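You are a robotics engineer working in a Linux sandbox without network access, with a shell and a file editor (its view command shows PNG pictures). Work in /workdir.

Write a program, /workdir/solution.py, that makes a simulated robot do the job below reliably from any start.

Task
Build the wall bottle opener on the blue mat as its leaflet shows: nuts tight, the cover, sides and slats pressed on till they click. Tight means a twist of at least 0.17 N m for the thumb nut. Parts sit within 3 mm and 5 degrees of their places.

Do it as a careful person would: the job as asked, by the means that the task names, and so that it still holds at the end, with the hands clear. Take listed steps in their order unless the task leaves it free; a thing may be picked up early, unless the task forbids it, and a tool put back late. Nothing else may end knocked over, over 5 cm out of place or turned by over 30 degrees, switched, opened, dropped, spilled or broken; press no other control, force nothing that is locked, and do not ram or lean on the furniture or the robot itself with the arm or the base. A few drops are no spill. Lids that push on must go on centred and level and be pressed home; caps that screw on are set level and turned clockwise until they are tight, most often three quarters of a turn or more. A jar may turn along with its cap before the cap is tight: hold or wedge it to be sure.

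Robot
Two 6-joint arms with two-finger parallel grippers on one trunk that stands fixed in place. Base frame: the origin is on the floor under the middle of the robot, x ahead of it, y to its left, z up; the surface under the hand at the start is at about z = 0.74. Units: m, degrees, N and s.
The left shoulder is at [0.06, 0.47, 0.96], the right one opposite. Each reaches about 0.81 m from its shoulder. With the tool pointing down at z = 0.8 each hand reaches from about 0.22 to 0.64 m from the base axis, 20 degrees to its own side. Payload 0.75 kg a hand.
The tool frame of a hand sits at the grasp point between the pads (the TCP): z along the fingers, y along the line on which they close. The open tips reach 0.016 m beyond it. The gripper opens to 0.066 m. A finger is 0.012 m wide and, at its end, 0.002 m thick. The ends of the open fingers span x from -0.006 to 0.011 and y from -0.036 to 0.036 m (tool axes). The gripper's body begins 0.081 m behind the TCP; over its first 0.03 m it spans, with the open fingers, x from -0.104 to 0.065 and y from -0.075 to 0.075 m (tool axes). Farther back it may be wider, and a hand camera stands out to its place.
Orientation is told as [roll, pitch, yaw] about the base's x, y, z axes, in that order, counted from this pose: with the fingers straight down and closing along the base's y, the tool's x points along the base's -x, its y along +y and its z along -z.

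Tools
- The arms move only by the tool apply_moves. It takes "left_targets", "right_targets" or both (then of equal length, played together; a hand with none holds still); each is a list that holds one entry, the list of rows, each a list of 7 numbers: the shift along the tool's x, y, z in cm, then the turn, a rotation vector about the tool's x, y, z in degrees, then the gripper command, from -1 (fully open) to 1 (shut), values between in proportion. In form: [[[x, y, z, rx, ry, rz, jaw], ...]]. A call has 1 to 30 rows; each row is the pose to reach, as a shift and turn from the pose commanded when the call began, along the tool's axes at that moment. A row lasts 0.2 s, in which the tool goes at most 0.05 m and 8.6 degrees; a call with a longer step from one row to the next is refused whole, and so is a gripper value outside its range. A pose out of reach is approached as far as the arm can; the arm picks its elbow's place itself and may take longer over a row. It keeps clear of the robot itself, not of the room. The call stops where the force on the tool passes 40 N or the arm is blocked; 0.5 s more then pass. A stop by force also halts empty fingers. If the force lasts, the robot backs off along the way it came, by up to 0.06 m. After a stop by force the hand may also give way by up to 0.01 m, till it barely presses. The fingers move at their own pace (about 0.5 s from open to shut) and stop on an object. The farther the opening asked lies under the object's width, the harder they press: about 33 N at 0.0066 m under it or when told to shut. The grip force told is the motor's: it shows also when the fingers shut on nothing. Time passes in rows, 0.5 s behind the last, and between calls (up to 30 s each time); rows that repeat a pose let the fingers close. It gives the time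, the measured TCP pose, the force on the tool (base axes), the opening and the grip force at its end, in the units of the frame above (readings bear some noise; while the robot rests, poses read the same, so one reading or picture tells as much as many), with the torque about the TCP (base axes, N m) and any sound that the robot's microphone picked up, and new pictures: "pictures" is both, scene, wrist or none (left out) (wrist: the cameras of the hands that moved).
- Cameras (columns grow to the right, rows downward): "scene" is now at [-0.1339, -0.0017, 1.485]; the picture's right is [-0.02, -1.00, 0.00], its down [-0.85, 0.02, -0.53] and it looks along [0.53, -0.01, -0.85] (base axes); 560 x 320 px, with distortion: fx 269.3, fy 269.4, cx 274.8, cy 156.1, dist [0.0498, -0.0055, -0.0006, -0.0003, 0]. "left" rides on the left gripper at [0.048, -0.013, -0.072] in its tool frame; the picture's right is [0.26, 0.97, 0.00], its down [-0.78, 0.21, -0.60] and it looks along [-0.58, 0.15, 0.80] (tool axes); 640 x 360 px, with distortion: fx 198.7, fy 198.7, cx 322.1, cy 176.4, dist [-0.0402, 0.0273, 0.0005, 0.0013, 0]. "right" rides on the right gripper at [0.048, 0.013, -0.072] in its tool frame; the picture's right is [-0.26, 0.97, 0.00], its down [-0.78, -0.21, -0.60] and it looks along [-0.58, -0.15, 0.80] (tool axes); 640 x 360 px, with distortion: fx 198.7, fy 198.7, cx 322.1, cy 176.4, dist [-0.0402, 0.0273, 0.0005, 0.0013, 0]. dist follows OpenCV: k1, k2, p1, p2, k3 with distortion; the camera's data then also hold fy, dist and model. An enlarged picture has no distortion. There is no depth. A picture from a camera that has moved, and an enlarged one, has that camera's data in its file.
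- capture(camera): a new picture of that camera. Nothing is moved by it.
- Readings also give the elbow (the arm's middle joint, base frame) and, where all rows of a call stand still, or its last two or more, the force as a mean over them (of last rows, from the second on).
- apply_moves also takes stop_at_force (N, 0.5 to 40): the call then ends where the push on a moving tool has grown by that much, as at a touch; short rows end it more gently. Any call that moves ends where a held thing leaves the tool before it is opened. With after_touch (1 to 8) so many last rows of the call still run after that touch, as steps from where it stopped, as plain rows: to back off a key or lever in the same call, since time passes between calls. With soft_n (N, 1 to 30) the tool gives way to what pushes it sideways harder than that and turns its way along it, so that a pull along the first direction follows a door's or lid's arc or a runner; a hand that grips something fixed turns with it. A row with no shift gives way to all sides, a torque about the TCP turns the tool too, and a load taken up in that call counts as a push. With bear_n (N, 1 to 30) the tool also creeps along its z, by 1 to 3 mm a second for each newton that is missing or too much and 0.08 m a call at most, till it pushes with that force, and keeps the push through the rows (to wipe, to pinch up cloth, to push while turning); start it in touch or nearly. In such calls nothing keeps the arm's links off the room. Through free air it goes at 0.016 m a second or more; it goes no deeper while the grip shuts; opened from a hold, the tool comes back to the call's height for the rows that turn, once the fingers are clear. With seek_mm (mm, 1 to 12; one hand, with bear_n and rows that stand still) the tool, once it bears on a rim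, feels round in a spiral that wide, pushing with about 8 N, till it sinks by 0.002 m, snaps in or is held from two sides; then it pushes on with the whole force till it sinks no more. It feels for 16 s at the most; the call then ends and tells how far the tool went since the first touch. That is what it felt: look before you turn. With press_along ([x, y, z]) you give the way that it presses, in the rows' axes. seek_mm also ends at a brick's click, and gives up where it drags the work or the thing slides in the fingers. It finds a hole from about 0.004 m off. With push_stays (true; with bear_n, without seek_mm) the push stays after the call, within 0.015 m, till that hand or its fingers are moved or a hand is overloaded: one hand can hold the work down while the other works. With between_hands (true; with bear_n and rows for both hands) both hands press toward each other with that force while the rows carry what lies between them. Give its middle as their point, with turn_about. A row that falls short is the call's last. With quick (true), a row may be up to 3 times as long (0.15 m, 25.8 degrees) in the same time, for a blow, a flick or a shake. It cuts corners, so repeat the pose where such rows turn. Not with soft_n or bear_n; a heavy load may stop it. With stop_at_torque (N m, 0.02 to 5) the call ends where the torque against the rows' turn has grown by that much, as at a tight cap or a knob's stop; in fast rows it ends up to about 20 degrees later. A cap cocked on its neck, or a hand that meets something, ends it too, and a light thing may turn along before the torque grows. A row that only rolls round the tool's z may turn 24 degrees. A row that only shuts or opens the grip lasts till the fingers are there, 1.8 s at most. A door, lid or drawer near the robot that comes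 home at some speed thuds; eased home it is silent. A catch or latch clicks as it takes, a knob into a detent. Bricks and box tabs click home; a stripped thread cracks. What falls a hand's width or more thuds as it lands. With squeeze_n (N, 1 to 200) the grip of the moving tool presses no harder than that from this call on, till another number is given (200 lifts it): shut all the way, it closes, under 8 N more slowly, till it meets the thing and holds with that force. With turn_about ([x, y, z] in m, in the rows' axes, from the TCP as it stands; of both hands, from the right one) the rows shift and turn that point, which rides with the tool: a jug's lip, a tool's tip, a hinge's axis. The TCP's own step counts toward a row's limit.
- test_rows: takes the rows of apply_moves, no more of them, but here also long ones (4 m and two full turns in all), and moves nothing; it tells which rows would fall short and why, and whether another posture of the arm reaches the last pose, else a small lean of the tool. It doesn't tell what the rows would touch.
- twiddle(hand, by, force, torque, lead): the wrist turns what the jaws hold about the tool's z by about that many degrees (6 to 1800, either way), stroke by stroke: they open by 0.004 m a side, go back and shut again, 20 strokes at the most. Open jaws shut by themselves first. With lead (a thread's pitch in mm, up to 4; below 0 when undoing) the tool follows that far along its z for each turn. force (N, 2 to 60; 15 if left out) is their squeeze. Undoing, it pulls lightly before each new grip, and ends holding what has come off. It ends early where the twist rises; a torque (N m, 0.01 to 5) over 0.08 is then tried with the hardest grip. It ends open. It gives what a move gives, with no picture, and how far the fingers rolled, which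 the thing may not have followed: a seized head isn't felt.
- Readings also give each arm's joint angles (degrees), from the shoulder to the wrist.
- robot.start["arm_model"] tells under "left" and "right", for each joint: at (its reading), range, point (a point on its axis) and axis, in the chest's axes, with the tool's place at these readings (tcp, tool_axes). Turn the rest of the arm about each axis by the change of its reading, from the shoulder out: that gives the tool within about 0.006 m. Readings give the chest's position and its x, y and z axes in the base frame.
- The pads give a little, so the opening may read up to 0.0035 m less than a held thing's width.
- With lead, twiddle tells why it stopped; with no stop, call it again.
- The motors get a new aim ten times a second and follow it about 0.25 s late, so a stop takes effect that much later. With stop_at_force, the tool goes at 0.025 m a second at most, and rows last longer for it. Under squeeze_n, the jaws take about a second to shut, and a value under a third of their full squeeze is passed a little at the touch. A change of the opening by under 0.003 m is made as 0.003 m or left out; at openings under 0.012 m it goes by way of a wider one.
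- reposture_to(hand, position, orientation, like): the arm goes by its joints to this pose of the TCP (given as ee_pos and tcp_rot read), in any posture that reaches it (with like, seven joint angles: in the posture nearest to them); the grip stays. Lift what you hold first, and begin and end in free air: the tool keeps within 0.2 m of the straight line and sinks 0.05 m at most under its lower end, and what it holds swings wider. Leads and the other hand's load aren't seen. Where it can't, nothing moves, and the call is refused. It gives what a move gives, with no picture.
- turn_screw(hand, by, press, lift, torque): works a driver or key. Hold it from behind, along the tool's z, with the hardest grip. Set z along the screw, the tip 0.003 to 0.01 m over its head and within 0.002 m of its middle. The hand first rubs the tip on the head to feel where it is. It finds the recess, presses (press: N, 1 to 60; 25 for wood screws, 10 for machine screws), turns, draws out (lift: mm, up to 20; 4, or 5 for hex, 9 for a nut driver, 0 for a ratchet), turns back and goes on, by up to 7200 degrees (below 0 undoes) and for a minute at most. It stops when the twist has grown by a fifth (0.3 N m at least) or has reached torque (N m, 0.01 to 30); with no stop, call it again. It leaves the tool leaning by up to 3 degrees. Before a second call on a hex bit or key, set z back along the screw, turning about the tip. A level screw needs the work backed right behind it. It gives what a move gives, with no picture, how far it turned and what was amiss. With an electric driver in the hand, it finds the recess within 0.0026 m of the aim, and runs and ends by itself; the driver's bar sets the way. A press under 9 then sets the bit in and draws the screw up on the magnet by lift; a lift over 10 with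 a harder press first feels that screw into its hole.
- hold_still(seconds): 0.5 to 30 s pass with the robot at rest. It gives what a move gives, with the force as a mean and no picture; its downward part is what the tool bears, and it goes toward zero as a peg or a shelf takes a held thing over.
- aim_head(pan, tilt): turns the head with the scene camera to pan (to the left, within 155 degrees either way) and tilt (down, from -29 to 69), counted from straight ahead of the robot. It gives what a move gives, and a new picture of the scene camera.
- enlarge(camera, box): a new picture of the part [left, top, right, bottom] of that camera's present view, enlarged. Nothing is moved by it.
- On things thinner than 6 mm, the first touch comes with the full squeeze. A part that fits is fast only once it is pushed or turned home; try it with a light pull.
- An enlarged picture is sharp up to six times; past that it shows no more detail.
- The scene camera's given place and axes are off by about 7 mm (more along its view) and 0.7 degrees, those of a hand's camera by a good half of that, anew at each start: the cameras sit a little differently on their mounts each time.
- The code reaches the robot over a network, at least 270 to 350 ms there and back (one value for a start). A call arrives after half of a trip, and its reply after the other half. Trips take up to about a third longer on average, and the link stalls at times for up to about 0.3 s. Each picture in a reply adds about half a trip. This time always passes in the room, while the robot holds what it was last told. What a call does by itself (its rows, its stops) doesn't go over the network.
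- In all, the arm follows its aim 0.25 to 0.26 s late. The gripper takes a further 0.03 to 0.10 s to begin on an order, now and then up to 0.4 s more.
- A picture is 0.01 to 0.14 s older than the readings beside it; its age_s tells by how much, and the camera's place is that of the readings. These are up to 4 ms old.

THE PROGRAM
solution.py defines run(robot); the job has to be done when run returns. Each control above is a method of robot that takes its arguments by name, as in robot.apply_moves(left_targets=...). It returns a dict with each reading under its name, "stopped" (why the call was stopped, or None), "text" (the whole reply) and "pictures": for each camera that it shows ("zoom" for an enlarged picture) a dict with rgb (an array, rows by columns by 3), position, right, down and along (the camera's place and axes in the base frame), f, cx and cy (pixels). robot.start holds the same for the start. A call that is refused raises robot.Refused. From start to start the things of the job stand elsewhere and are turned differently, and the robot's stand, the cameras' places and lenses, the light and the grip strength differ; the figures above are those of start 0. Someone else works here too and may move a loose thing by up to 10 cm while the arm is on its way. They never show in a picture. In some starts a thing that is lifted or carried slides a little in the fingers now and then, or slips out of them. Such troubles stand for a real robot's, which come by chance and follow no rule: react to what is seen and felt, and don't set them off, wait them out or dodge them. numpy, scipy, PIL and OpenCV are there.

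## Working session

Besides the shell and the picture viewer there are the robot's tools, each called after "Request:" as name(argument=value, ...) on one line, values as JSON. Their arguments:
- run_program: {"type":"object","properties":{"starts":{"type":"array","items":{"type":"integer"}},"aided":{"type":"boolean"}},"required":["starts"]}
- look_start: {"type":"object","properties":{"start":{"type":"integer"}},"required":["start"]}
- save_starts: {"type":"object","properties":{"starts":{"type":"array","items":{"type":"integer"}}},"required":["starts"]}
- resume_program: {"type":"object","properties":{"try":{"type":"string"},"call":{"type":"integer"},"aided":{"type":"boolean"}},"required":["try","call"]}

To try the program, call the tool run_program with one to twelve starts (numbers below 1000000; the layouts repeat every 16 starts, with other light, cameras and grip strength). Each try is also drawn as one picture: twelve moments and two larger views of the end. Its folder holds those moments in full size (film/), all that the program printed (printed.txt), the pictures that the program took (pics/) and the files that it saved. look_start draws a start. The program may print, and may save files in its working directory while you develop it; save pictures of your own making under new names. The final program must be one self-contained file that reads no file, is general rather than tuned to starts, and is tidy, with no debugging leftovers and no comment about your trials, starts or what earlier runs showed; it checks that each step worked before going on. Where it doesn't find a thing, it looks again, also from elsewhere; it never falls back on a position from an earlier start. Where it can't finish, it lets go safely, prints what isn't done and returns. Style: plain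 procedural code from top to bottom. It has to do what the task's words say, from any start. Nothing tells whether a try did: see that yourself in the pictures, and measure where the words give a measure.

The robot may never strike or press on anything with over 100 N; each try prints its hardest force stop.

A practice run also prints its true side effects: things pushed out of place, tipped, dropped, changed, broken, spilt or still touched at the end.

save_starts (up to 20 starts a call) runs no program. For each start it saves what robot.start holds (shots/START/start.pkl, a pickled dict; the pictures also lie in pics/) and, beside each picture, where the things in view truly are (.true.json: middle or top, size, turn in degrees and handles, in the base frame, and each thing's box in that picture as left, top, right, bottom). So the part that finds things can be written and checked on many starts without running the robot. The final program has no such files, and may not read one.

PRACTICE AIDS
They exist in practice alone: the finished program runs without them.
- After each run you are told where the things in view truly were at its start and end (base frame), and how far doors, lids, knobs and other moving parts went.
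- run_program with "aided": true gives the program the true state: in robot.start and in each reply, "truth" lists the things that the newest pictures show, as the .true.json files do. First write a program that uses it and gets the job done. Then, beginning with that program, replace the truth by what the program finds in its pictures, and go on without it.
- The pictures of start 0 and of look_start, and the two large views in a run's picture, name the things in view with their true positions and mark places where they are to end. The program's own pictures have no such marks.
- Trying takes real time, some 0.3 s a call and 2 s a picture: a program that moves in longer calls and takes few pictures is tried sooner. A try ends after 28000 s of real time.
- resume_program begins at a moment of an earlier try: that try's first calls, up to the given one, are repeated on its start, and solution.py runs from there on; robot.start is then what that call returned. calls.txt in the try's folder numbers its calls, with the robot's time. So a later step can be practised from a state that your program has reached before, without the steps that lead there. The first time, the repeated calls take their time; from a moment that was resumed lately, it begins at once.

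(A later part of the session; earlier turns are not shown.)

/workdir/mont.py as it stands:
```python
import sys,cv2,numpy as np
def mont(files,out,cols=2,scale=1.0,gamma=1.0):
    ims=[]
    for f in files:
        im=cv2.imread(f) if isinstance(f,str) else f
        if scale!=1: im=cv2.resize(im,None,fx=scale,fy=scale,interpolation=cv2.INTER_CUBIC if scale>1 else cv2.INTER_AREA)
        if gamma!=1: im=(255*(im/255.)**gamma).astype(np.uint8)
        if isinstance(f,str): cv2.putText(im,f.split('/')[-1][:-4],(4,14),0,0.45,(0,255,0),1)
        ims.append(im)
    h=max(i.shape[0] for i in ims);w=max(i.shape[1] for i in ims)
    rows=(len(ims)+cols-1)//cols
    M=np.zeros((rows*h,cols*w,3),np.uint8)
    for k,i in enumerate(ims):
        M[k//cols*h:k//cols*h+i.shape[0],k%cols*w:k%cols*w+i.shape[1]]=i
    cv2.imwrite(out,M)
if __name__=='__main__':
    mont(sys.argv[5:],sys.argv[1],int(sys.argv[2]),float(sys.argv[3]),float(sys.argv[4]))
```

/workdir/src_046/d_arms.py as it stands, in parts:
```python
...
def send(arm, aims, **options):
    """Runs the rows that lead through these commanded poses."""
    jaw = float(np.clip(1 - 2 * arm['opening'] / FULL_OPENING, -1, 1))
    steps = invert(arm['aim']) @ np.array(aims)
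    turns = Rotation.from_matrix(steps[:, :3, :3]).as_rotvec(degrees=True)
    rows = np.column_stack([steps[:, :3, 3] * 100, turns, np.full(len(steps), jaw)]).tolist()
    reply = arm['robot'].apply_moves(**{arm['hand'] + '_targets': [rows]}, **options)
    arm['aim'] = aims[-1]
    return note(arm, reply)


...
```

View /tmp/m.jpg

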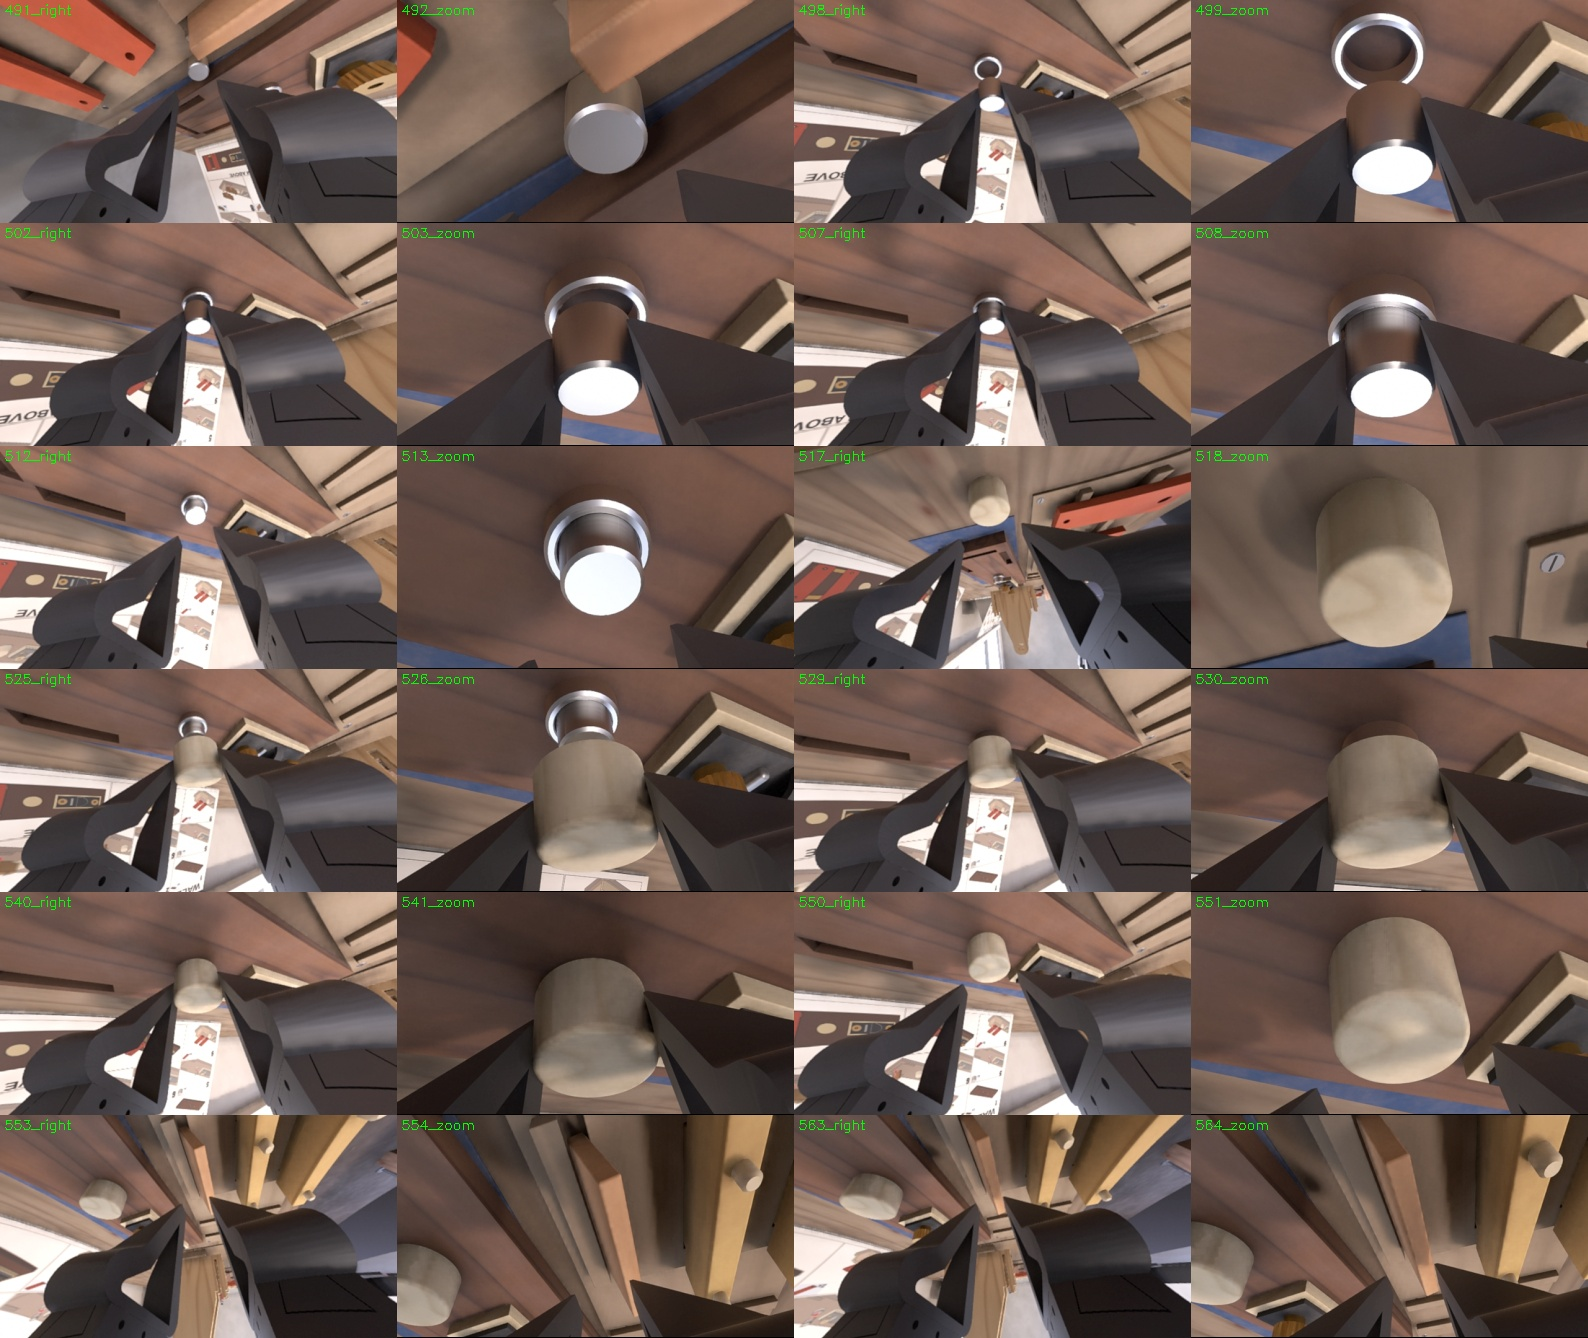

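```bash
cd /workdir; export PYTHONPATH=.:$PYTHONPATH OMP_NUM_THREADS=1; P=runs/046_start159/pics; python3 mont.py /tmp/m.jpg 2 1.2 0.8 $P/553_right.png $P/554_zoom.png $P/573_left.png $P/576_left.png $P/591_left.png $P/600_left.png; cat src/b_vision.py; cat dbg.py
```

```text
# ---------------------------------------------------------------- fitting shapes to pictures

# Rounds of a fit: how far edges are looked for, and how far off they may lie in each step (pixels).
ROUNDS = ((8, (4, 3, 2.5)), (6, (2.5, 2, 1.5)), (4, (1.2, 1, 1)))
FINER = ROUNDS[1:]
CHANCE = np.random.default_rng(0)


def picture_of(raw):
    axes = Rotation.from_matrix(np.column_stack([raw['right'], raw['down'], raw['along']])).as_matrix()
    return {'pose': pose(axes, raw['position']), 'focal': np.array([raw['f'], raw.get('fy', raw['f'])]),
            'centre': np.array([raw['cx'], raw['cy']]), 'lens': raw.get('dist', [0] * 5),
            'image': cv2.GaussianBlur(raw['rgb'].astype(np.float32), (0, 0), 0.7)}


def project(picture, points):
    local = carry(invert(picture['pose']), points)
    depth = np.maximum(local[..., 2], 1e-4)
    x, y = np.clip(local[..., 0] / depth, -2.2, 2.2), np.clip(local[..., 1] / depth, -2.2, 2.2)
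    k1, k2, p1, p2, k3 = picture['lens']
    r = x * x + y * y
    scale = 1 + r * (k1 + r * (k2 + r * k3))
    bent = np.stack([x * scale + 2 * p1 * x * y + p2 * (r + 2 * x * x),
                     y * scale + p1 * (r + 2 * y * y) + 2 * p2 * x * y], -1)
    return bent * picture['focal'] + picture['centre'], depth


def in_frame(picture, pixels, depth, border=4):
    height, width = picture['image'].shape[:2]
    return (depth > 0.02) & (pixels > border).all(-1) & (pixels < (width - 1 - border, height - 1 - border)).all(-1)


def edge_samples(picture, bodies, screens=(), spacing=5):
    """Evenly spaced edge points of the bodies that the picture should show, past the screens."""
    eye = picture['pose'][:3, 3]
    columns = []
    for number, body in enumerate(bodies):
        points, along, index = outline(body['shape'], carry(invert(body['pose']), eye))
        columns.append((carry(body['pose'], points), along @ body['pose'][:3, :3].T * body['shape']['gap'],
                        index, np.full(len(index), number)))
    points, along, index, owner = map(np.concatenate, zip(*columns))
    pixels, depth = project(picture, points)
    step = (project(picture, points + 0.05 * along)[0] - pixels) / 0.05
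    length = np.linalg.norm(step, axis=1) + 1e-9
    keep = np.nonzero(in_frame(picture, pixels, depth) & (index * 0.618 % 1 < length / spacing - 1e-6))[0]
    for body in [*bodies, *screens]:
        keep = keep[~hidden(points[keep], eye, body)]
    normal = step[keep, ::-1] * (1, -1) / length[keep, None]
    return {'point': points[keep], 'pixel': pixels[keep], 'normal': normal, 'depth': depth[keep],
            'owner': owner[keep], 'index': index[keep]}


def colours_at(picture, pixels):
    return cv2.remap(picture['image'], pixels.astype(np.float32), None, cv2.INTER_LINEAR, borderMode=cv2.BORDER_REPLICATE)


def edges_across(picture, samples, reach):
    """Places and strengths (0 to 1) of the picture's edges along each sample's normal."""
    pixel, normal = samples['pixel'][:, None], samples['normal'][:, None]
    if not len(pixel):
        return np.zeros((2, 0, 2 * reach + 1))
    line = pixel + np.arange(-reach - 2, reach + 3)[:, None] * normal
    colour = sum(colours_at(picture, line + side * normal[..., ::-1] * (-1, 1)) for side in (-1.3, 0, 1.3)) / 3
    change = np.linalg.norm(colour[:, 2:] - colour[:, :-2], axis=2) / 2
    before, here, after = change[:, :-2], change[:, 1:-1], change[:, 2:]
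    peak = (here > before) & (here >= after)
    place = np.arange(-reach, reach + 1) + 0.5 * peak * (before - after) / np.minimum(before - 2 * here + after, -1e-6)
    contrast = (here / (colour[:, 2:-2].mean(2) + 30)) ** 2
    return place, peak * contrast / (contrast + 0.04 ** 2)


def pixel_motion(picture, points, pivot, twists):
    """How the points move in the picture for each of the twists about the pivot."""
    local = carry(invert(picture['pose']), points)
    move = (twists[:3].T + np.cross(twists[3:].T, (points - pivot)[:, None])) @ picture['pose'][:3, :3]
    return (move[..., :2] - move[..., 2:] * (local[:, :2] / local[:, 2:])[:, None]) / local[:, 2:, None] * picture['focal']


def edge_maps(picture, blur):
    """Half-size maps of the edges' strength for twelve directions."""
    if 'edges' not in picture:
        image = picture['image']
        dx, dy = cv2.Sobel(image, -1, 1, 0) / 8, cv2.Sobel(image, -1, 0, 1) / 8
        xx, xy, yy = (dx * dx).sum(2), (dx * dy).sum(2), (dy * dy).sum(2)
        contrast = (xx + yy) / (image.mean(2) + 30) ** 2
        strength, angle = contrast / (contrast + 0.05 ** 2), np.arctan2(2 * xy, xx - yy)
        picture['edges'] = [cv2.pyrDown(strength * np.exp(6 * (np.cos(angle - k * np.pi / 6) - 1))) for k in range(12)]
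    if blur not in picture:
        picture[blur] = np.stack([cv2.GaussianBlur(layer, (0, 0), blur / 2) for layer in picture['edges']]) * (blur + 1) / 2
    return picture[blur]


def edge_support(maps, pixels, normals):
    """The mean of the maps over each row of pixels."""
    layer = np.round(np.arctan2(normals[:, 1], normals[:, 0]) / (np.pi / 12)).astype(int) % 12
    column = np.clip(pixels[..., 0] / 2 + 0.5, 0, maps.shape[2] - 1).astype(int)
    row = np.clip(pixels[..., 1] / 2 + 0.5, 0, maps.shape[1] - 1).astype(int)
    return maps[layer, row, column].mean(-1)


def mover(members, twists, pivot=None):
    """Bodies and pictures that move as one, and the doubt about their pose."""
    pivot = members[0]['pose'][:3, 3] if pivot is None else pivot
    return {'members': members, 'twists': twists, 'pivot': pivot.copy(), 'moved': np.zeros(twists.shape[1])}


def shift_mover(group, amount):
    twist = group['twists'] @ amount
    for member in group['members']:
        member['pose'] = twisted(member['pose'], twist, group['pivot'])
    group['pivot'] += twist[:3]
    group['moved'] += amount


def sample_motion(picture, bodies, samples, group):
    members = [id(member) for member in group['members']]
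    sense = np.array([id(body) in members for body in bodies], float) - (id(picture) in members)
    return pixel_motion(picture, samples['point'], group['pivot'], group['twists']) * sense[samples['owner'], None, None]


def rough_fit(picture, bodies, screens, group, again=True):
    """Moves a group to the best of many random poses within its doubt, then searches ever closer.

    After a long move it searches again from there.
    """
    samples = edge_samples(picture, bodies, screens, spacing=5 if len(bodies) == 1 else 11)
    if len(samples['pixel']) < 12:
        return
    motion = sample_motion(picture, bodies, samples, group)
    count = motion.shape[1]
    doubt = np.median(np.linalg.norm(motion, axis=(1, 2)))
    best, scatter = np.zeros(count), 1.3 * np.eye(count)
    for blur, tries in ((10, 2500), (6, 1500), (3, 600), (2, 300)):
        if blur > max(doubt, 3):
            continue
        maps, tries = edge_maps(picture, blur), tries * count // 6
        for _ in range(2):
            guesses = best + CHANCE.standard_normal((tries, count)) @ scatter.T
            guesses[0] = best
            pixels = samples['pixel'] + np.tensordot(guesses, motion, (1, 1))
            merit = edge_support(maps, pixels, samples['normal']) - 0.006 * ((guesses + group['moved']) ** 2).sum(1)
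            leaders = guesses[np.argsort(-merit)[:max(14, tries // 40)]]
            best = leaders[0]
            scatter = np.linalg.cholesky((leaders - best).T @ (leaders - best) / len(leaders) + 1e-4 * np.eye(count))
    shift_mover(group, best)
    if again and np.median(np.linalg.norm(best @ motion, axis=1)) > 12:
        rough_fit(picture, bodies, screens, group, False)


def fine_fit(pictures, bodies, screens, groups, rounds=ROUNDS):
    """Least-squares fit of the groups' poses. Notes in each body how many of its edge points were in
    view and how well they match, in all and in the weakest direction, and in each group the doubt that is left."""
    ends = np.cumsum([0] + [len(group['moved']) for group in groups])
    for reach, widths in rounds:
        columns = []
        for picture in pictures:
            samples = edge_samples(picture, bodies, screens)
            motion = np.hstack([sample_motion(picture, bodies, samples, group) for group in groups])
            noise = np.hypot(1, 0.0003 * picture['focal'][0] / samples['depth'])
            columns.append(((motion * samples['normal'][:, None]).sum(2), noise, samples['owner'], samples['normal'],
                            *edges_across(picture, samples, reach)))
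        slope, noise, owner, normal, place, strength = map(np.concatenate, zip(*columns))
        moved = np.concatenate([group['moved'] for group in groups])
        step = np.zeros(len(moved))
        for width in widths:
            scale = np.maximum(width, 0.8 * noise)[:, None]
            merit = strength * np.exp(-0.5 * ((place - (slope @ step)[:, None]) / scale) ** 2)
            match = merit.max(1)
            weighted = slope.T * (0.5 * match / noise ** 2)
            doubt = np.linalg.inv(weighted @ slope + np.eye(len(moved)))
            step = doubt @ (weighted @ place[np.arange(len(place)), merit.argmax(1)] - moved)
        for group, first, last in zip(groups, ends, ends[1:]):
            shift_mover(group, step[first:last])
            group['doubt'] = doubt[first:last, first:last]
    facing = np.cos(np.arctan2(*normal.T)[:, None] - np.arange(6) * np.pi / 6) ** 4
    for number, body in enumerate(bodies):
        own = owner == number
        body.update(seen=int(own.sum()), match=match[own].sum() / max(own.sum(), 1),
                    weakest=(match[own] @ facing[own] / (facing[own].sum(0) + 1)).min())
    return match.sum() / max(len(match), 1), len(match)


from main import *
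import pickle,glob,time
from mont import mont
np.set_printoptions(precision=2,suppress=True,linewidth=200)
cv2.setNumThreads(1)
def draw(pic,bodies,screens=(),sc=1,gamma=0.75,crop=None,colors=None):
    im=np.clip(pic['image'][:,:,::-1],0,255);im=(255*(im/255.)**gamma).astype(np.uint8)
    im=cv2.resize(im,None,fx=sc,fy=sc,interpolation=cv2.INTER_CUBIC if sc>1 else cv2.INTER_AREA)
    if bodies:
        s=edge_samples(pic,bodies,screens,spacing=5/sc)
        for u,o in zip(s['pixel'],s['owner']): cv2.circle(im,tuple(np.round(((u+.5)*sc-.5)*16).astype(int)),9,colors[o] if colors else(0,255,0),-1,cv2.LINE_AA,4)
    if crop: im=im[int(crop[1]*sc):int(crop[3]*sc),int(crop[0]*sc):int(crop[2]*sc)]
    return np.ascontiguousarray(im)
DOWN=np.diag([-1.,1,-1])
def readT(r,h): return pose(Rotation.from_euler('xyz',r[h+'_tcp_rot'],degrees=True).as_matrix()@DOWN,r[h+'_ee_pos'])
```

View /tmp/m.jpg

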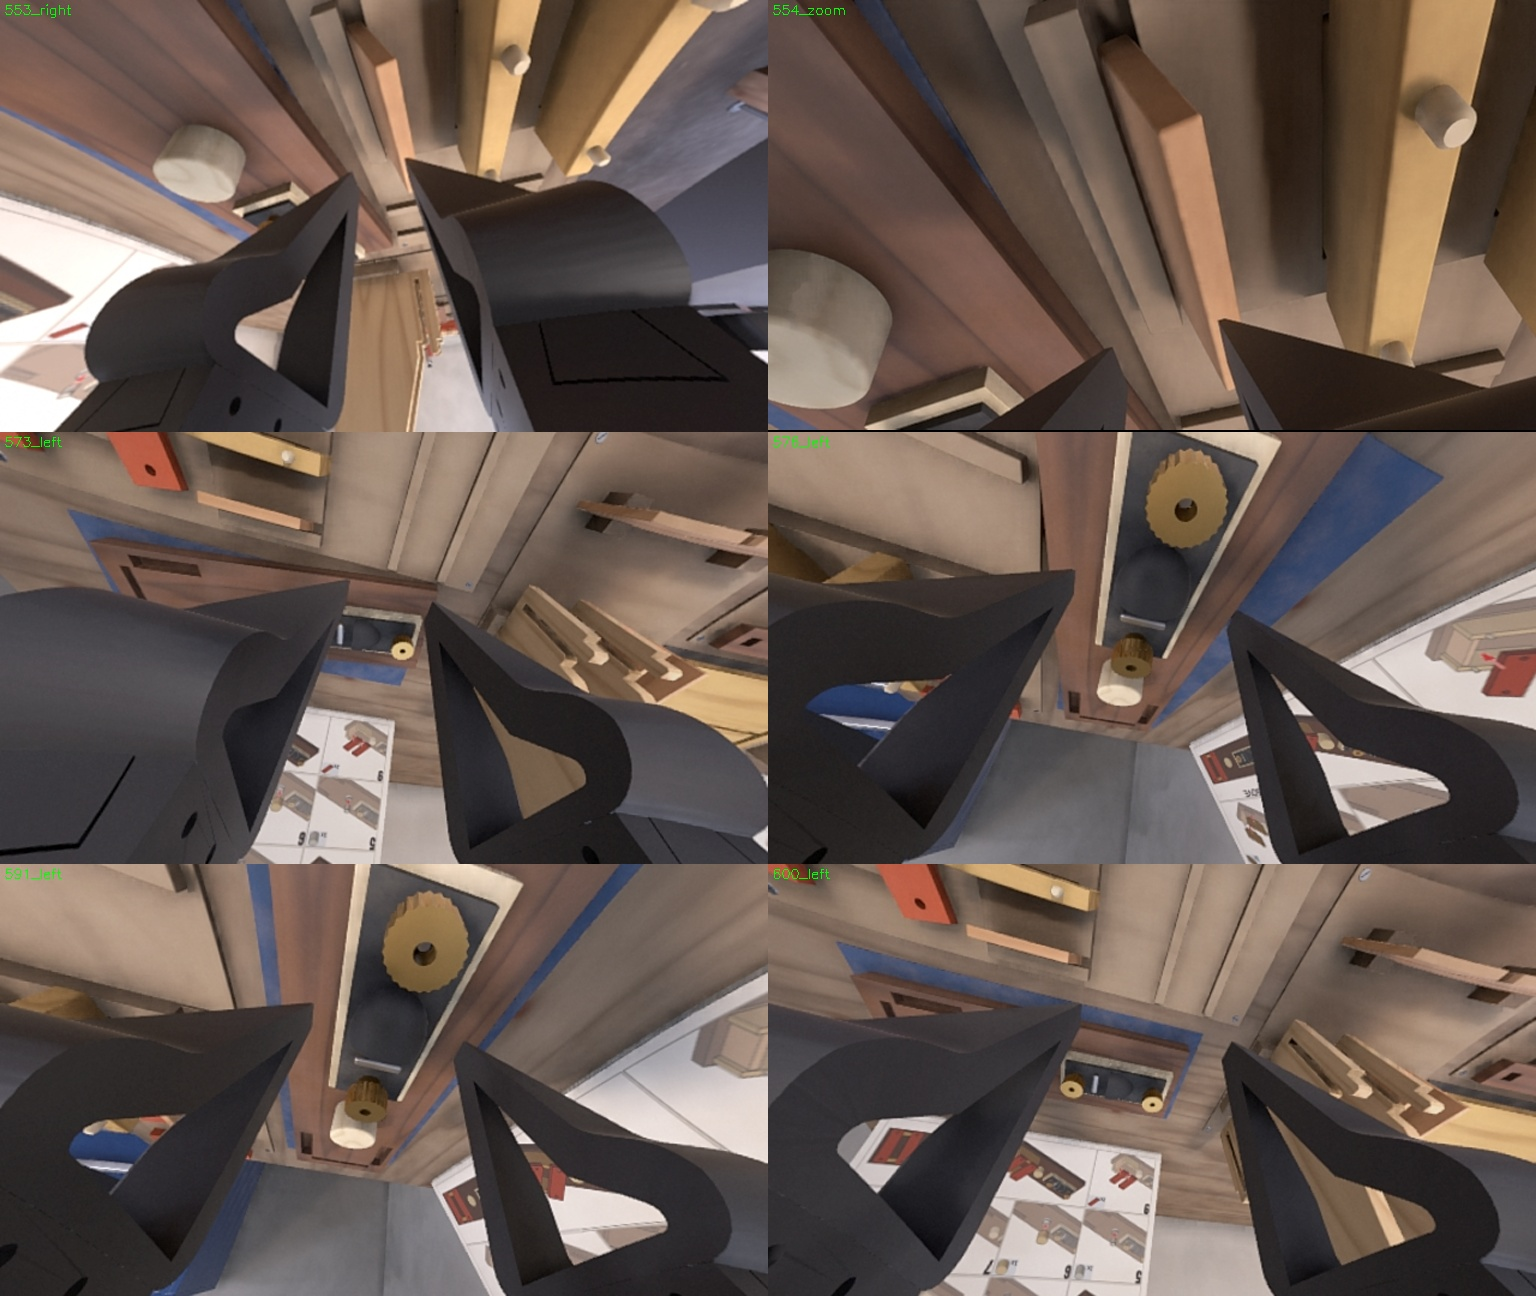

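View /workdir/runs/046_start154/film.png

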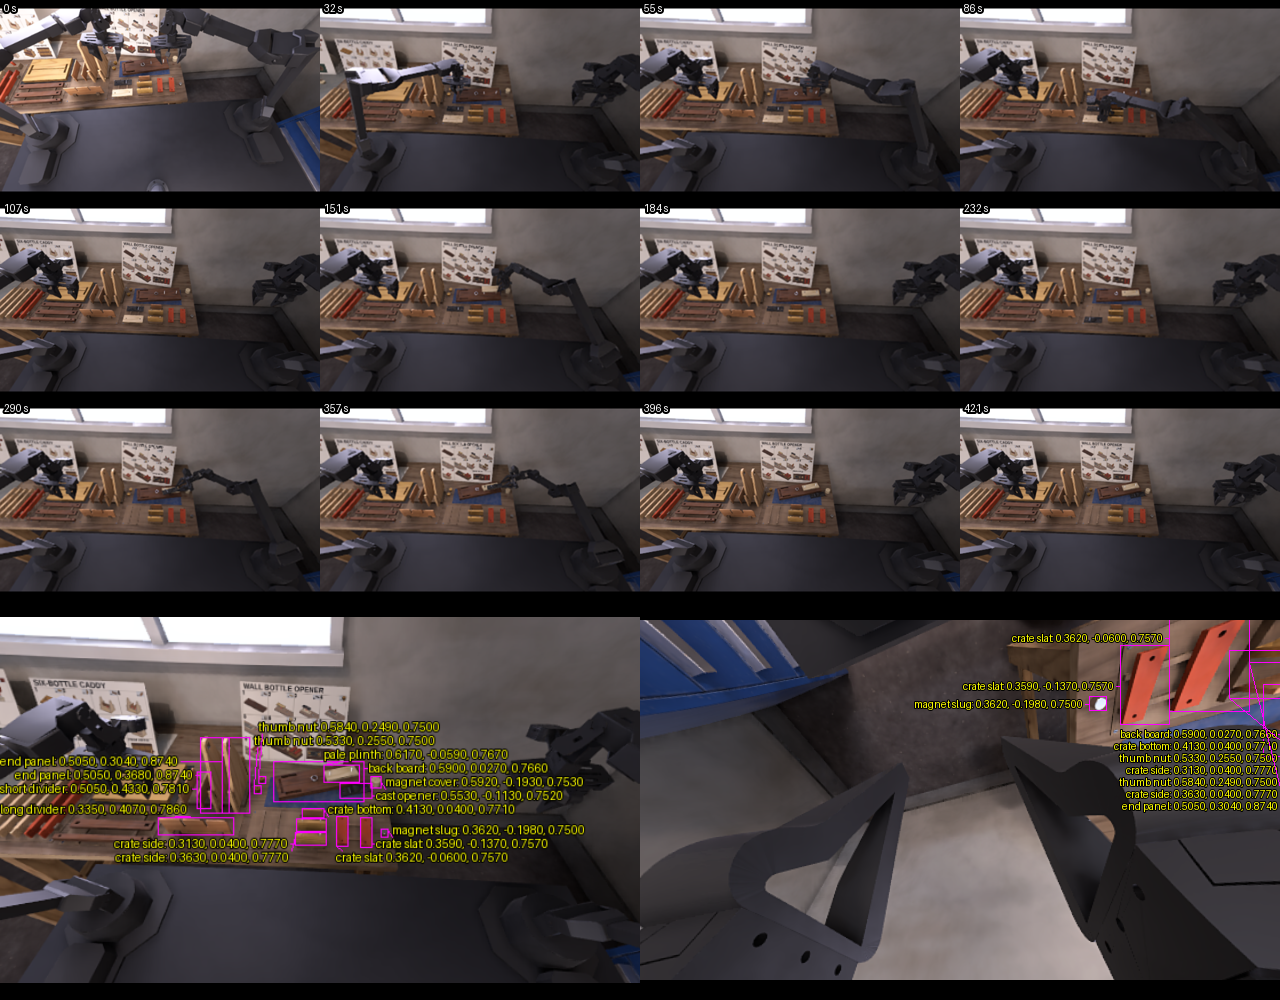

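```bash
cd /workdir; cat runs/046_start154/calls.txt | sed 's/apply_moves/m/; s/enlarge/z/; s/capture/C/; s/ s / /' | tr '\n' ';'; echo; ls runs/046_start154/pics | grep png | tr '\n' ' '
```

```text
1 1.7 reposture_to;2 3.9 reposture_to;3 5.4 aim_head;4 6.0 C;5 6.6 z;6 7.2 z;7 7.8 z;8 8.5 z;9 26.5 m;10 28.1 m;11 28.4 C;12 29.0 z;13 31.1 m;14 31.5 C;15 32.0 z;16 34.1 m;17 34.5 C;18 38.3 m;19 38.7 C;20 43.4 m;21 43.8 C;22 49.4 m;23 50.7 m;24 55.3 m;25 56.9 m;26 57.2 C;27 57.8 z;28 59.9 m;29 60.3 C;30 60.9 z;31 62.8 m;32 63.2 C;33 67.7 m;34 68.0 C;35 72.5 m;36 72.9 C;37 86.1 m;38 86.5 C;39 87.1 z;40 89.5 m;41 91.2 m;42 92.6 m;43 94.0 m;44 95.5 m;45 97.0 m;46 99.3 m;47 104.5 m;48 106.6 m;49 106.9 C;50 107.5 z;51 108.1 z;52 108.6 z;53 109.3 z;54 128.0 m;55 129.9 m;56 130.3 C;57 130.8 z;58 133.1 m;59 134.8 m;60 136.5 m;61 138.0 m;62 139.5 m;63 142.2 m;64 147.4 m;65 147.7 C;66 148.3 z;67 150.7 m;68 152.0 m;69 152.4 C;70 153.0 z;71 155.0 m;72 156.6 m;73 158.3 m;74 160.0 m;75 161.7 m;76 162.1 C;77 162.7 z;78 164.5 m;79 166.0 m;80 168.4 m;81 168.8 C;82 169.4 z;83 184.0 m;84 189.4 m;85 189.9 C;86 190.5 z;87 192.8 m;88 194.6 m;89 196.1 m;90 198.7 m;91 204.1 m;92 209.2 m;93 210.7 m;94 211.1 C;95 211.6 z;96 214.0 m;97 216.0 m;98 217.5 m;99 219.8 m;100 220.2 C;101 220.7 z;102 230.1 m;103 232.4 m;104 237.6 m;105 239.5 m;106 239.8 C;107 240.4 z;108 242.8 m;109 244.5 m;110 246.1 m;111 248.3 m;112 253.0 m;113 253.4 C;114 254.0 z;115 258.4 m;116 259.9 m;117 260.3 C;118 260.9 z;119 265.8 m;120 267.3 m;121 268.8 m;122 270.3 m;123 271.9 m;124 273.4 m;125 274.9 m;126 276.3 m;127 277.9 m;128 279.4 m;129 280.9 m;130 282.4 m;131 283.9 m;132 285.4 m;133 286.9 m;134 288.3 m;135 289.8 m;136 291.4 m;137 292.9 m;138 294.5 m;139 296.0 m;140 297.5 m;141 299.0 m;142 300.5 m;143 302.0 m;144 303.5 m;145 305.1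 m;146 306.6 m;147 308.1 m;148 309.6 m;149 311.1 m;150 312.6 m;151 314.1 m;152 315.6 m;153 317.2 m;154 318.7 m;155 320.2 m;156 321.7 m;157 323.2 m;158 324.7 m;159 326.3 m;160 328.4 m;161 329.8 m;162 330.2 C;163 330.8 z;164 334.0 m;165 335.3 m;166 335.6 C;167 336.3 z;168 339.2 m;169 340.3 m;170 341.4 m;171 342.5 m;172 343.6 m;173 344.8 m;174 345.8 m;175 346.9 m;176 348.0 m;177 349.2 m;178 350.4 m;179 351.4 m;180 352.6 m;181 353.0 C;182 353.5 z;183 356.2 m;184 357.3 reposture_to;185 359.2 m;186 360.8 m;187 361.2 C;188 361.9 z;189 363.5 C;190 364.0 z;191 366.3 reposture_to;192 368.0 m;193 369.5 m;194 370.6 reposture_to;195 373.1 m;196 378.4 m;197 380.3 m;198 380.7 C;199 381.3 z;200 381.8 z;201 382.4 z;202 382.9 z;203 387.9 C;204 388.5 z;205 389.1 z;206 389.6 z;207 390.2 z;208 395.6 C;209 396.2 z;210 396.8 z;211 397.3 z;212 397.9 z;213 403.0 C;214 403.6 z;215 404.3 z;216 404.9 z;217 405.4 z;218 410.6 C;219 411.2 z;220 411.8 z;221 412.4 z;222 413.0 z;223 417.9 C;224 418.5 z;225 419.0 z;226 419.7 z;227 420.2 z;
000_left.png 000_right.png 000_scene.png 003_scene.png 004_scene.png 005_zoom.png 006_zoom.png 007_zoom.png 008_zoom.png 012_left.png 013_zoom.png 015_left.png 016_zoom.png 019_left.png 022_left.png 025_left.png 032_right.png 033_zoom.png 035_right.png 037_zoom.png 039_right.png 042_right.png 044_right.png 048_right.png 049_zoom.png 062_scene.png 063_zoom.png 064_zoom.png 065_zoom.png 066_zoom.png 070_right.png 071_zoom.png 081_right.png 082_zoom.png 086_right.png 087_zoom.png 094_right.png 095_zoom.png 100_right.png 101_zoom.png 105_left.png 106_zoom.png 116_left.png 117_zoom.png 122_left.png 123_zoom.png 130_right.png 131_zoom.png 138_right.png 139_zoom.png 143_right.png 144_zoom.png 192_right.png 193_zoom.png 196_right.png 197_zoom.png 212_right.png 213_zoom.png 219_right.png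 220_zoom.png 221_right.png 222_zoom.png 231_scene.png 232_zoom.png 233_zoom.png 234_zoom.png 235_zoom.png 236_scene.png 237_zoom.png 238_zoom.png 239_zoom.png 240_zoom.png 241_scene.png 242_zoom.png 243_zoom.png 244_zoom.png 245_zoom.png 246_scene.png 247_zoom.png 248_zoom.png 249_zoom.png 250_zoom.png 251_scene.png 252_zoom.png 253_zoom.png 254_zoom.png 255_zoom.png 256_scene.png 257_zoom.png 258_zoom.png 259_zoom.png 260_zoom.png 
```

```bash
cd /workdir; export PYTHONPATH=.:$PYTHONPATH OMP_NUM_THREADS=1; P=runs/046_start154/pics; python3 mont.py /tmp/m.jpg 3 0.85 0.7 $P/130_right.png $P/131_zoom.png $P/138_right.png $P/139_zoom.png $P/143_right.png $P/144_zoom.png $P/192_right.png $P/193_zoom.png $P/196_right.png $P/197_zoom.png $P/212_right.png $P/213_zoom.png $P/219_right.png $P/220_zoom.png $P/221_right.png
```

```text
(no output)
```

View /tmp/m.jpg

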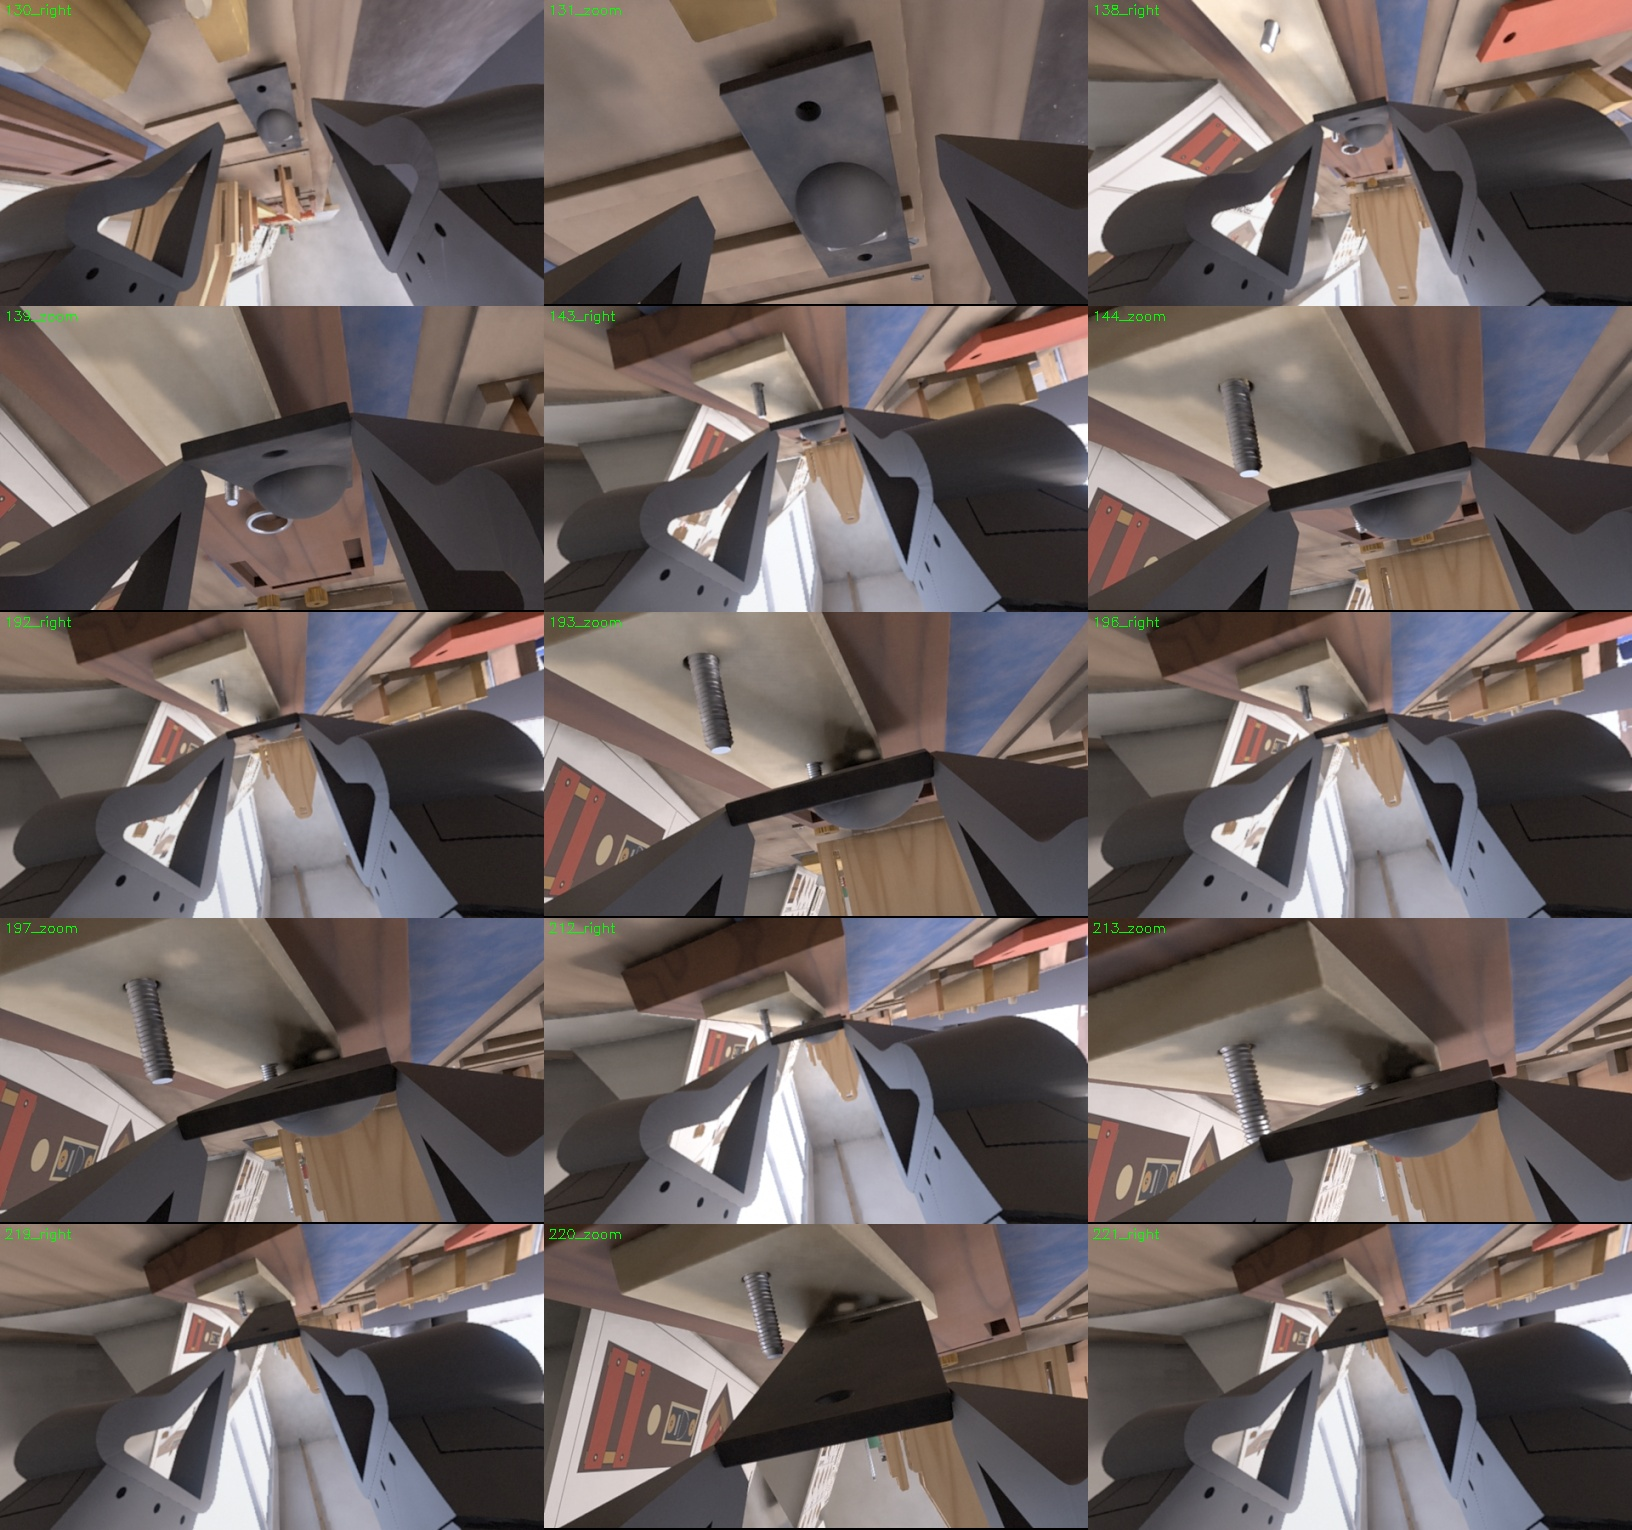

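View /workdir/runs/046_start153/film.png

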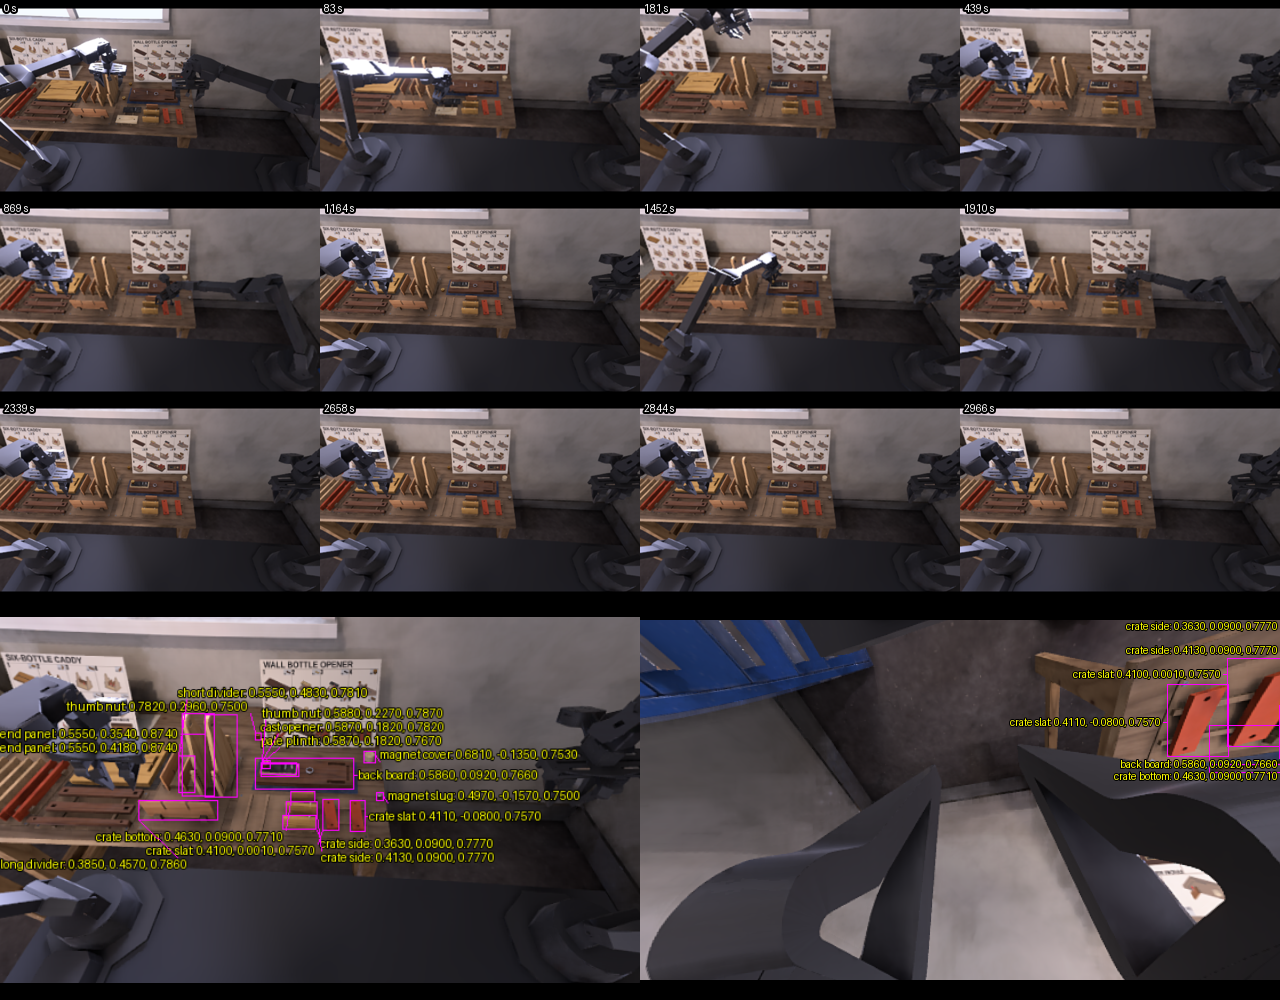

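```bash
cd /workdir; cat > calls.py <<'E'
import sys,glob,os
d=sys.argv[1];L=[l.split() for l in open(d+'/calls.txt') if l[0].isdigit()]
P=sorted((int(os.path.basename(p).split('_')[0]),os.path.basename(p)[:-4]) for p in glob.glob(d+'/pics/*.png'))[3:]
out=[];k=0;m=0
for l in L:
    n=l[3]
    if n in('capture','enlarge','aim_head'):
        p=P[k][1] if k<len(P) else '?';k+=1
        if n=='enlarge':out[-1]+='z';continue
        out.append(('%dm '%m if m else '')+'#%s@%d:%s '%(l[0],float(l[1]),p.replace('_left','L').replace('_right','R').replace('_scene','S')));m=0
    elif n=='apply_moves':m+=1
    else:out.append(('%dm '%m if m else '')+n[:4]+' '+' '.join(l[4:]));m=0
print('|'.join(out))
E
python3 calls.py runs/046_start153; grep -v "apply_moves$\|capture$\|enlarge$" runs/046_start153/calls.txt | head -30
```

```text
repo |repo |#3@5:003S |#4@5:004S zzzz|2m #11@28:012L z|1m #14@31:015L z|1m #17@33:019L |1m #19@38:022L |1m #21@43:024L |4m #26@57:032R z|1m #29@59:035R z|1m #32@62:039R |1m #34@66:041R |1m #36@71:044R |4m #41@84:051L z|7m #50@106:063L z|2m #54@111:067L z|5m #61@119:076L z|3m #66@126:082L z|1m #69@131:085L z|5m #76@144:094L z|2m #80@148:098L z|3m #85@154:104L z|3m #90@161:110L z|2m #94@173:115L z|2m #98@185:120S zzzz|2m #105@218:128R z|4m #111@264:135L z|2m #115@275:140S zzzz|1m #121@293:147L |1m #123@309:150L |1m #125@325:152L |1m #127@337:155L |2m #130@354:159L |1m #132@365:161L |1m #134@374:164L |2m #137@392:167R |1m #139@404:170R |4m #144@447:176L z|2m #148@457:180S zzzz|1m #154@495:187L z|1m #157@528:191L z|1m #160@537:194S zzzz|1m #166@555:200L |1m #168@572:203L |1m #170@590:205L |1m #172@603:208L |2m #175@620:211L |1m #177@631:213L |1m #179@641:216L |2m #182@660:219R |1m #184@672:221R |4m #189@714:227L z|2m #193@725:231S zzzz|2m #200@746:238L z|2m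 #204@758:242S zzzz|1m #210@776:248L z|1m #213@787:251L z|1m #216@795:254S zzzz|2m #223@833:261R z|3m #228@875:267R z|3m #233@913:272L z|3m #238@950:278R z|4m #244@971:284L z|2m #248@983:288S zzzz|1m #254@1001:294L |1m #256@1017:296L |1m #258@1034:298L |1m #260@1047:301L |2m #263@1063:304L |1m #265@1075:306L |1m #267@1084:308L |2m #270@1102:312R |1m #272@1115:314R |3m #276@1155:318L z|1m #279@1164:322S zzzz|1m #285@1180:328L |1m #287@1196:330L |1m #289@1212:332L |1m #291@1225:334L |2m #294@1241:338L |1m #296@1252:340L |1m #298@1261:342L |2m #301@1280:345R |1m #303@1291:347R |1m #305@1307:350R |1m #307@1318:352R |1m #309@1334:354R |1m #311@1343:356R |1m #313@1350:358R |3m #317@1370:362L z|6m #325@1387:371L z|2m #329@1391:375L z|3m #334@1397:380L z|10m #346@1415:392L z|2m #350@1424:396L z|18m #370@1466:417L z|18m #390@1507:437L z|18m #410@1547:458L z|18m #430@1589:478L z|16m repo |1m #450@1628:499L z|4m repo |1m #458@1637:507L z|1m #461@1641:510L z|2m #465@1651:514L |14m #480@1674:529L |2m #483@1681:532S zzzz|1m #489@1700:538L z|3m #494@1743:543R z|2m #498@1754:547S zzzz|2m #505@1793:554R z|2m #509@1804:558S zzzz|1m #515@1823:564L z|3m #520@1860:569R z|2m #524@1874:573R z|3m #529@1916:579R z|3m #534@1958:584R z|2m #538@1968:588S zzzz|1m #544@1984:594L z|2m #548@2000:598L z|2m #552@2011:602S zzzz|1m #558@2028:608L |1m #560@2042:610L |1m #562@2057:612L |1m #564@2068:614L |2m #567@2082:617L |1m #569@2093:619L |1m #571@2101:621L |2m #574@2118:625R |1m #576@2129:627R |3m #580@2169:631L z|1m #583@2177:634S zzzz|1m #589@2193:640L |1m #591@2208:642L |1m #593@2223:644L |1m #595@2234:646L |2m #598@2249:649L |1m #600@2260:651L |1m #602@2268:653L |2m #605@2285:656R |1m #607@2297:659R |4m #612@2327:664L z|2m #616@2338:668S zzzz|1m #622@2354:674L z|1m #625@2386:677L z|10m #637@2410:689S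 zzzz|1m #643@2426:695L |1m #645@2441:697L |1m #647@2456:699L |1m #649@2468:701L |2m #652@2482:704L |1m #654@2493:706L |1m #656@2502:708L |2m #659@2520:711R |1m #661@2532:713R |1m #663@2547:716R |1m #665@2558:718R |4m #670@2581:723L z|2m #674@2591:727S zzzz|2m #681@2607:734L z|4m #687@2629:740R z|2m #691@2647:744R z|2m #695@2657:748S zzzz|1m #701@2674:754L z|1m #704@2706:757L z|4m repo |1m repo |1m #714@2725:767S zzzz|1m #720@2747:773L z|3m #725@2786:778R z|2m #729@2796:782S zzzz|2m #736@2834:789R z|2m #740@2844:793S zzzz|2m #747@2864:800R z|2m #751@2873:804S zzzz|1m #757@2890:810L z|3m #762@2930:815R z|2m #766@2940:819S zzzz|1m #772@2957:825L z
1 1.6 s reposture_to
2 3.7 s reposture_to
3 5.1 s aim_head
448 1626.3 s reposture_to
456 1636.3 s reposture_to
710 2716.8 s reposture_to
712 2719.8 s reposture_to
```

```bash
cd /workdir; export PYTHONPATH=.:$PYTHONPATH OMP_NUM_THREADS=1; P=runs/046_start153/pics; python3 mont.py /tmp/m.jpg 3 0.85 0.7 $P/005_zoom.png $P/006_zoom.png $P/007_zoom.png $P/115_left.png $P/116_zoom.png $P/121_zoom.png $P/122_zoom.png $P/123_zoom.png $P/124_zoom.png $P/128_right.png $P/135_left.png $P/136_zoom.png $P/176_left.png $P/187_left.png $P/191_left.png
```

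```text
(no output)
```

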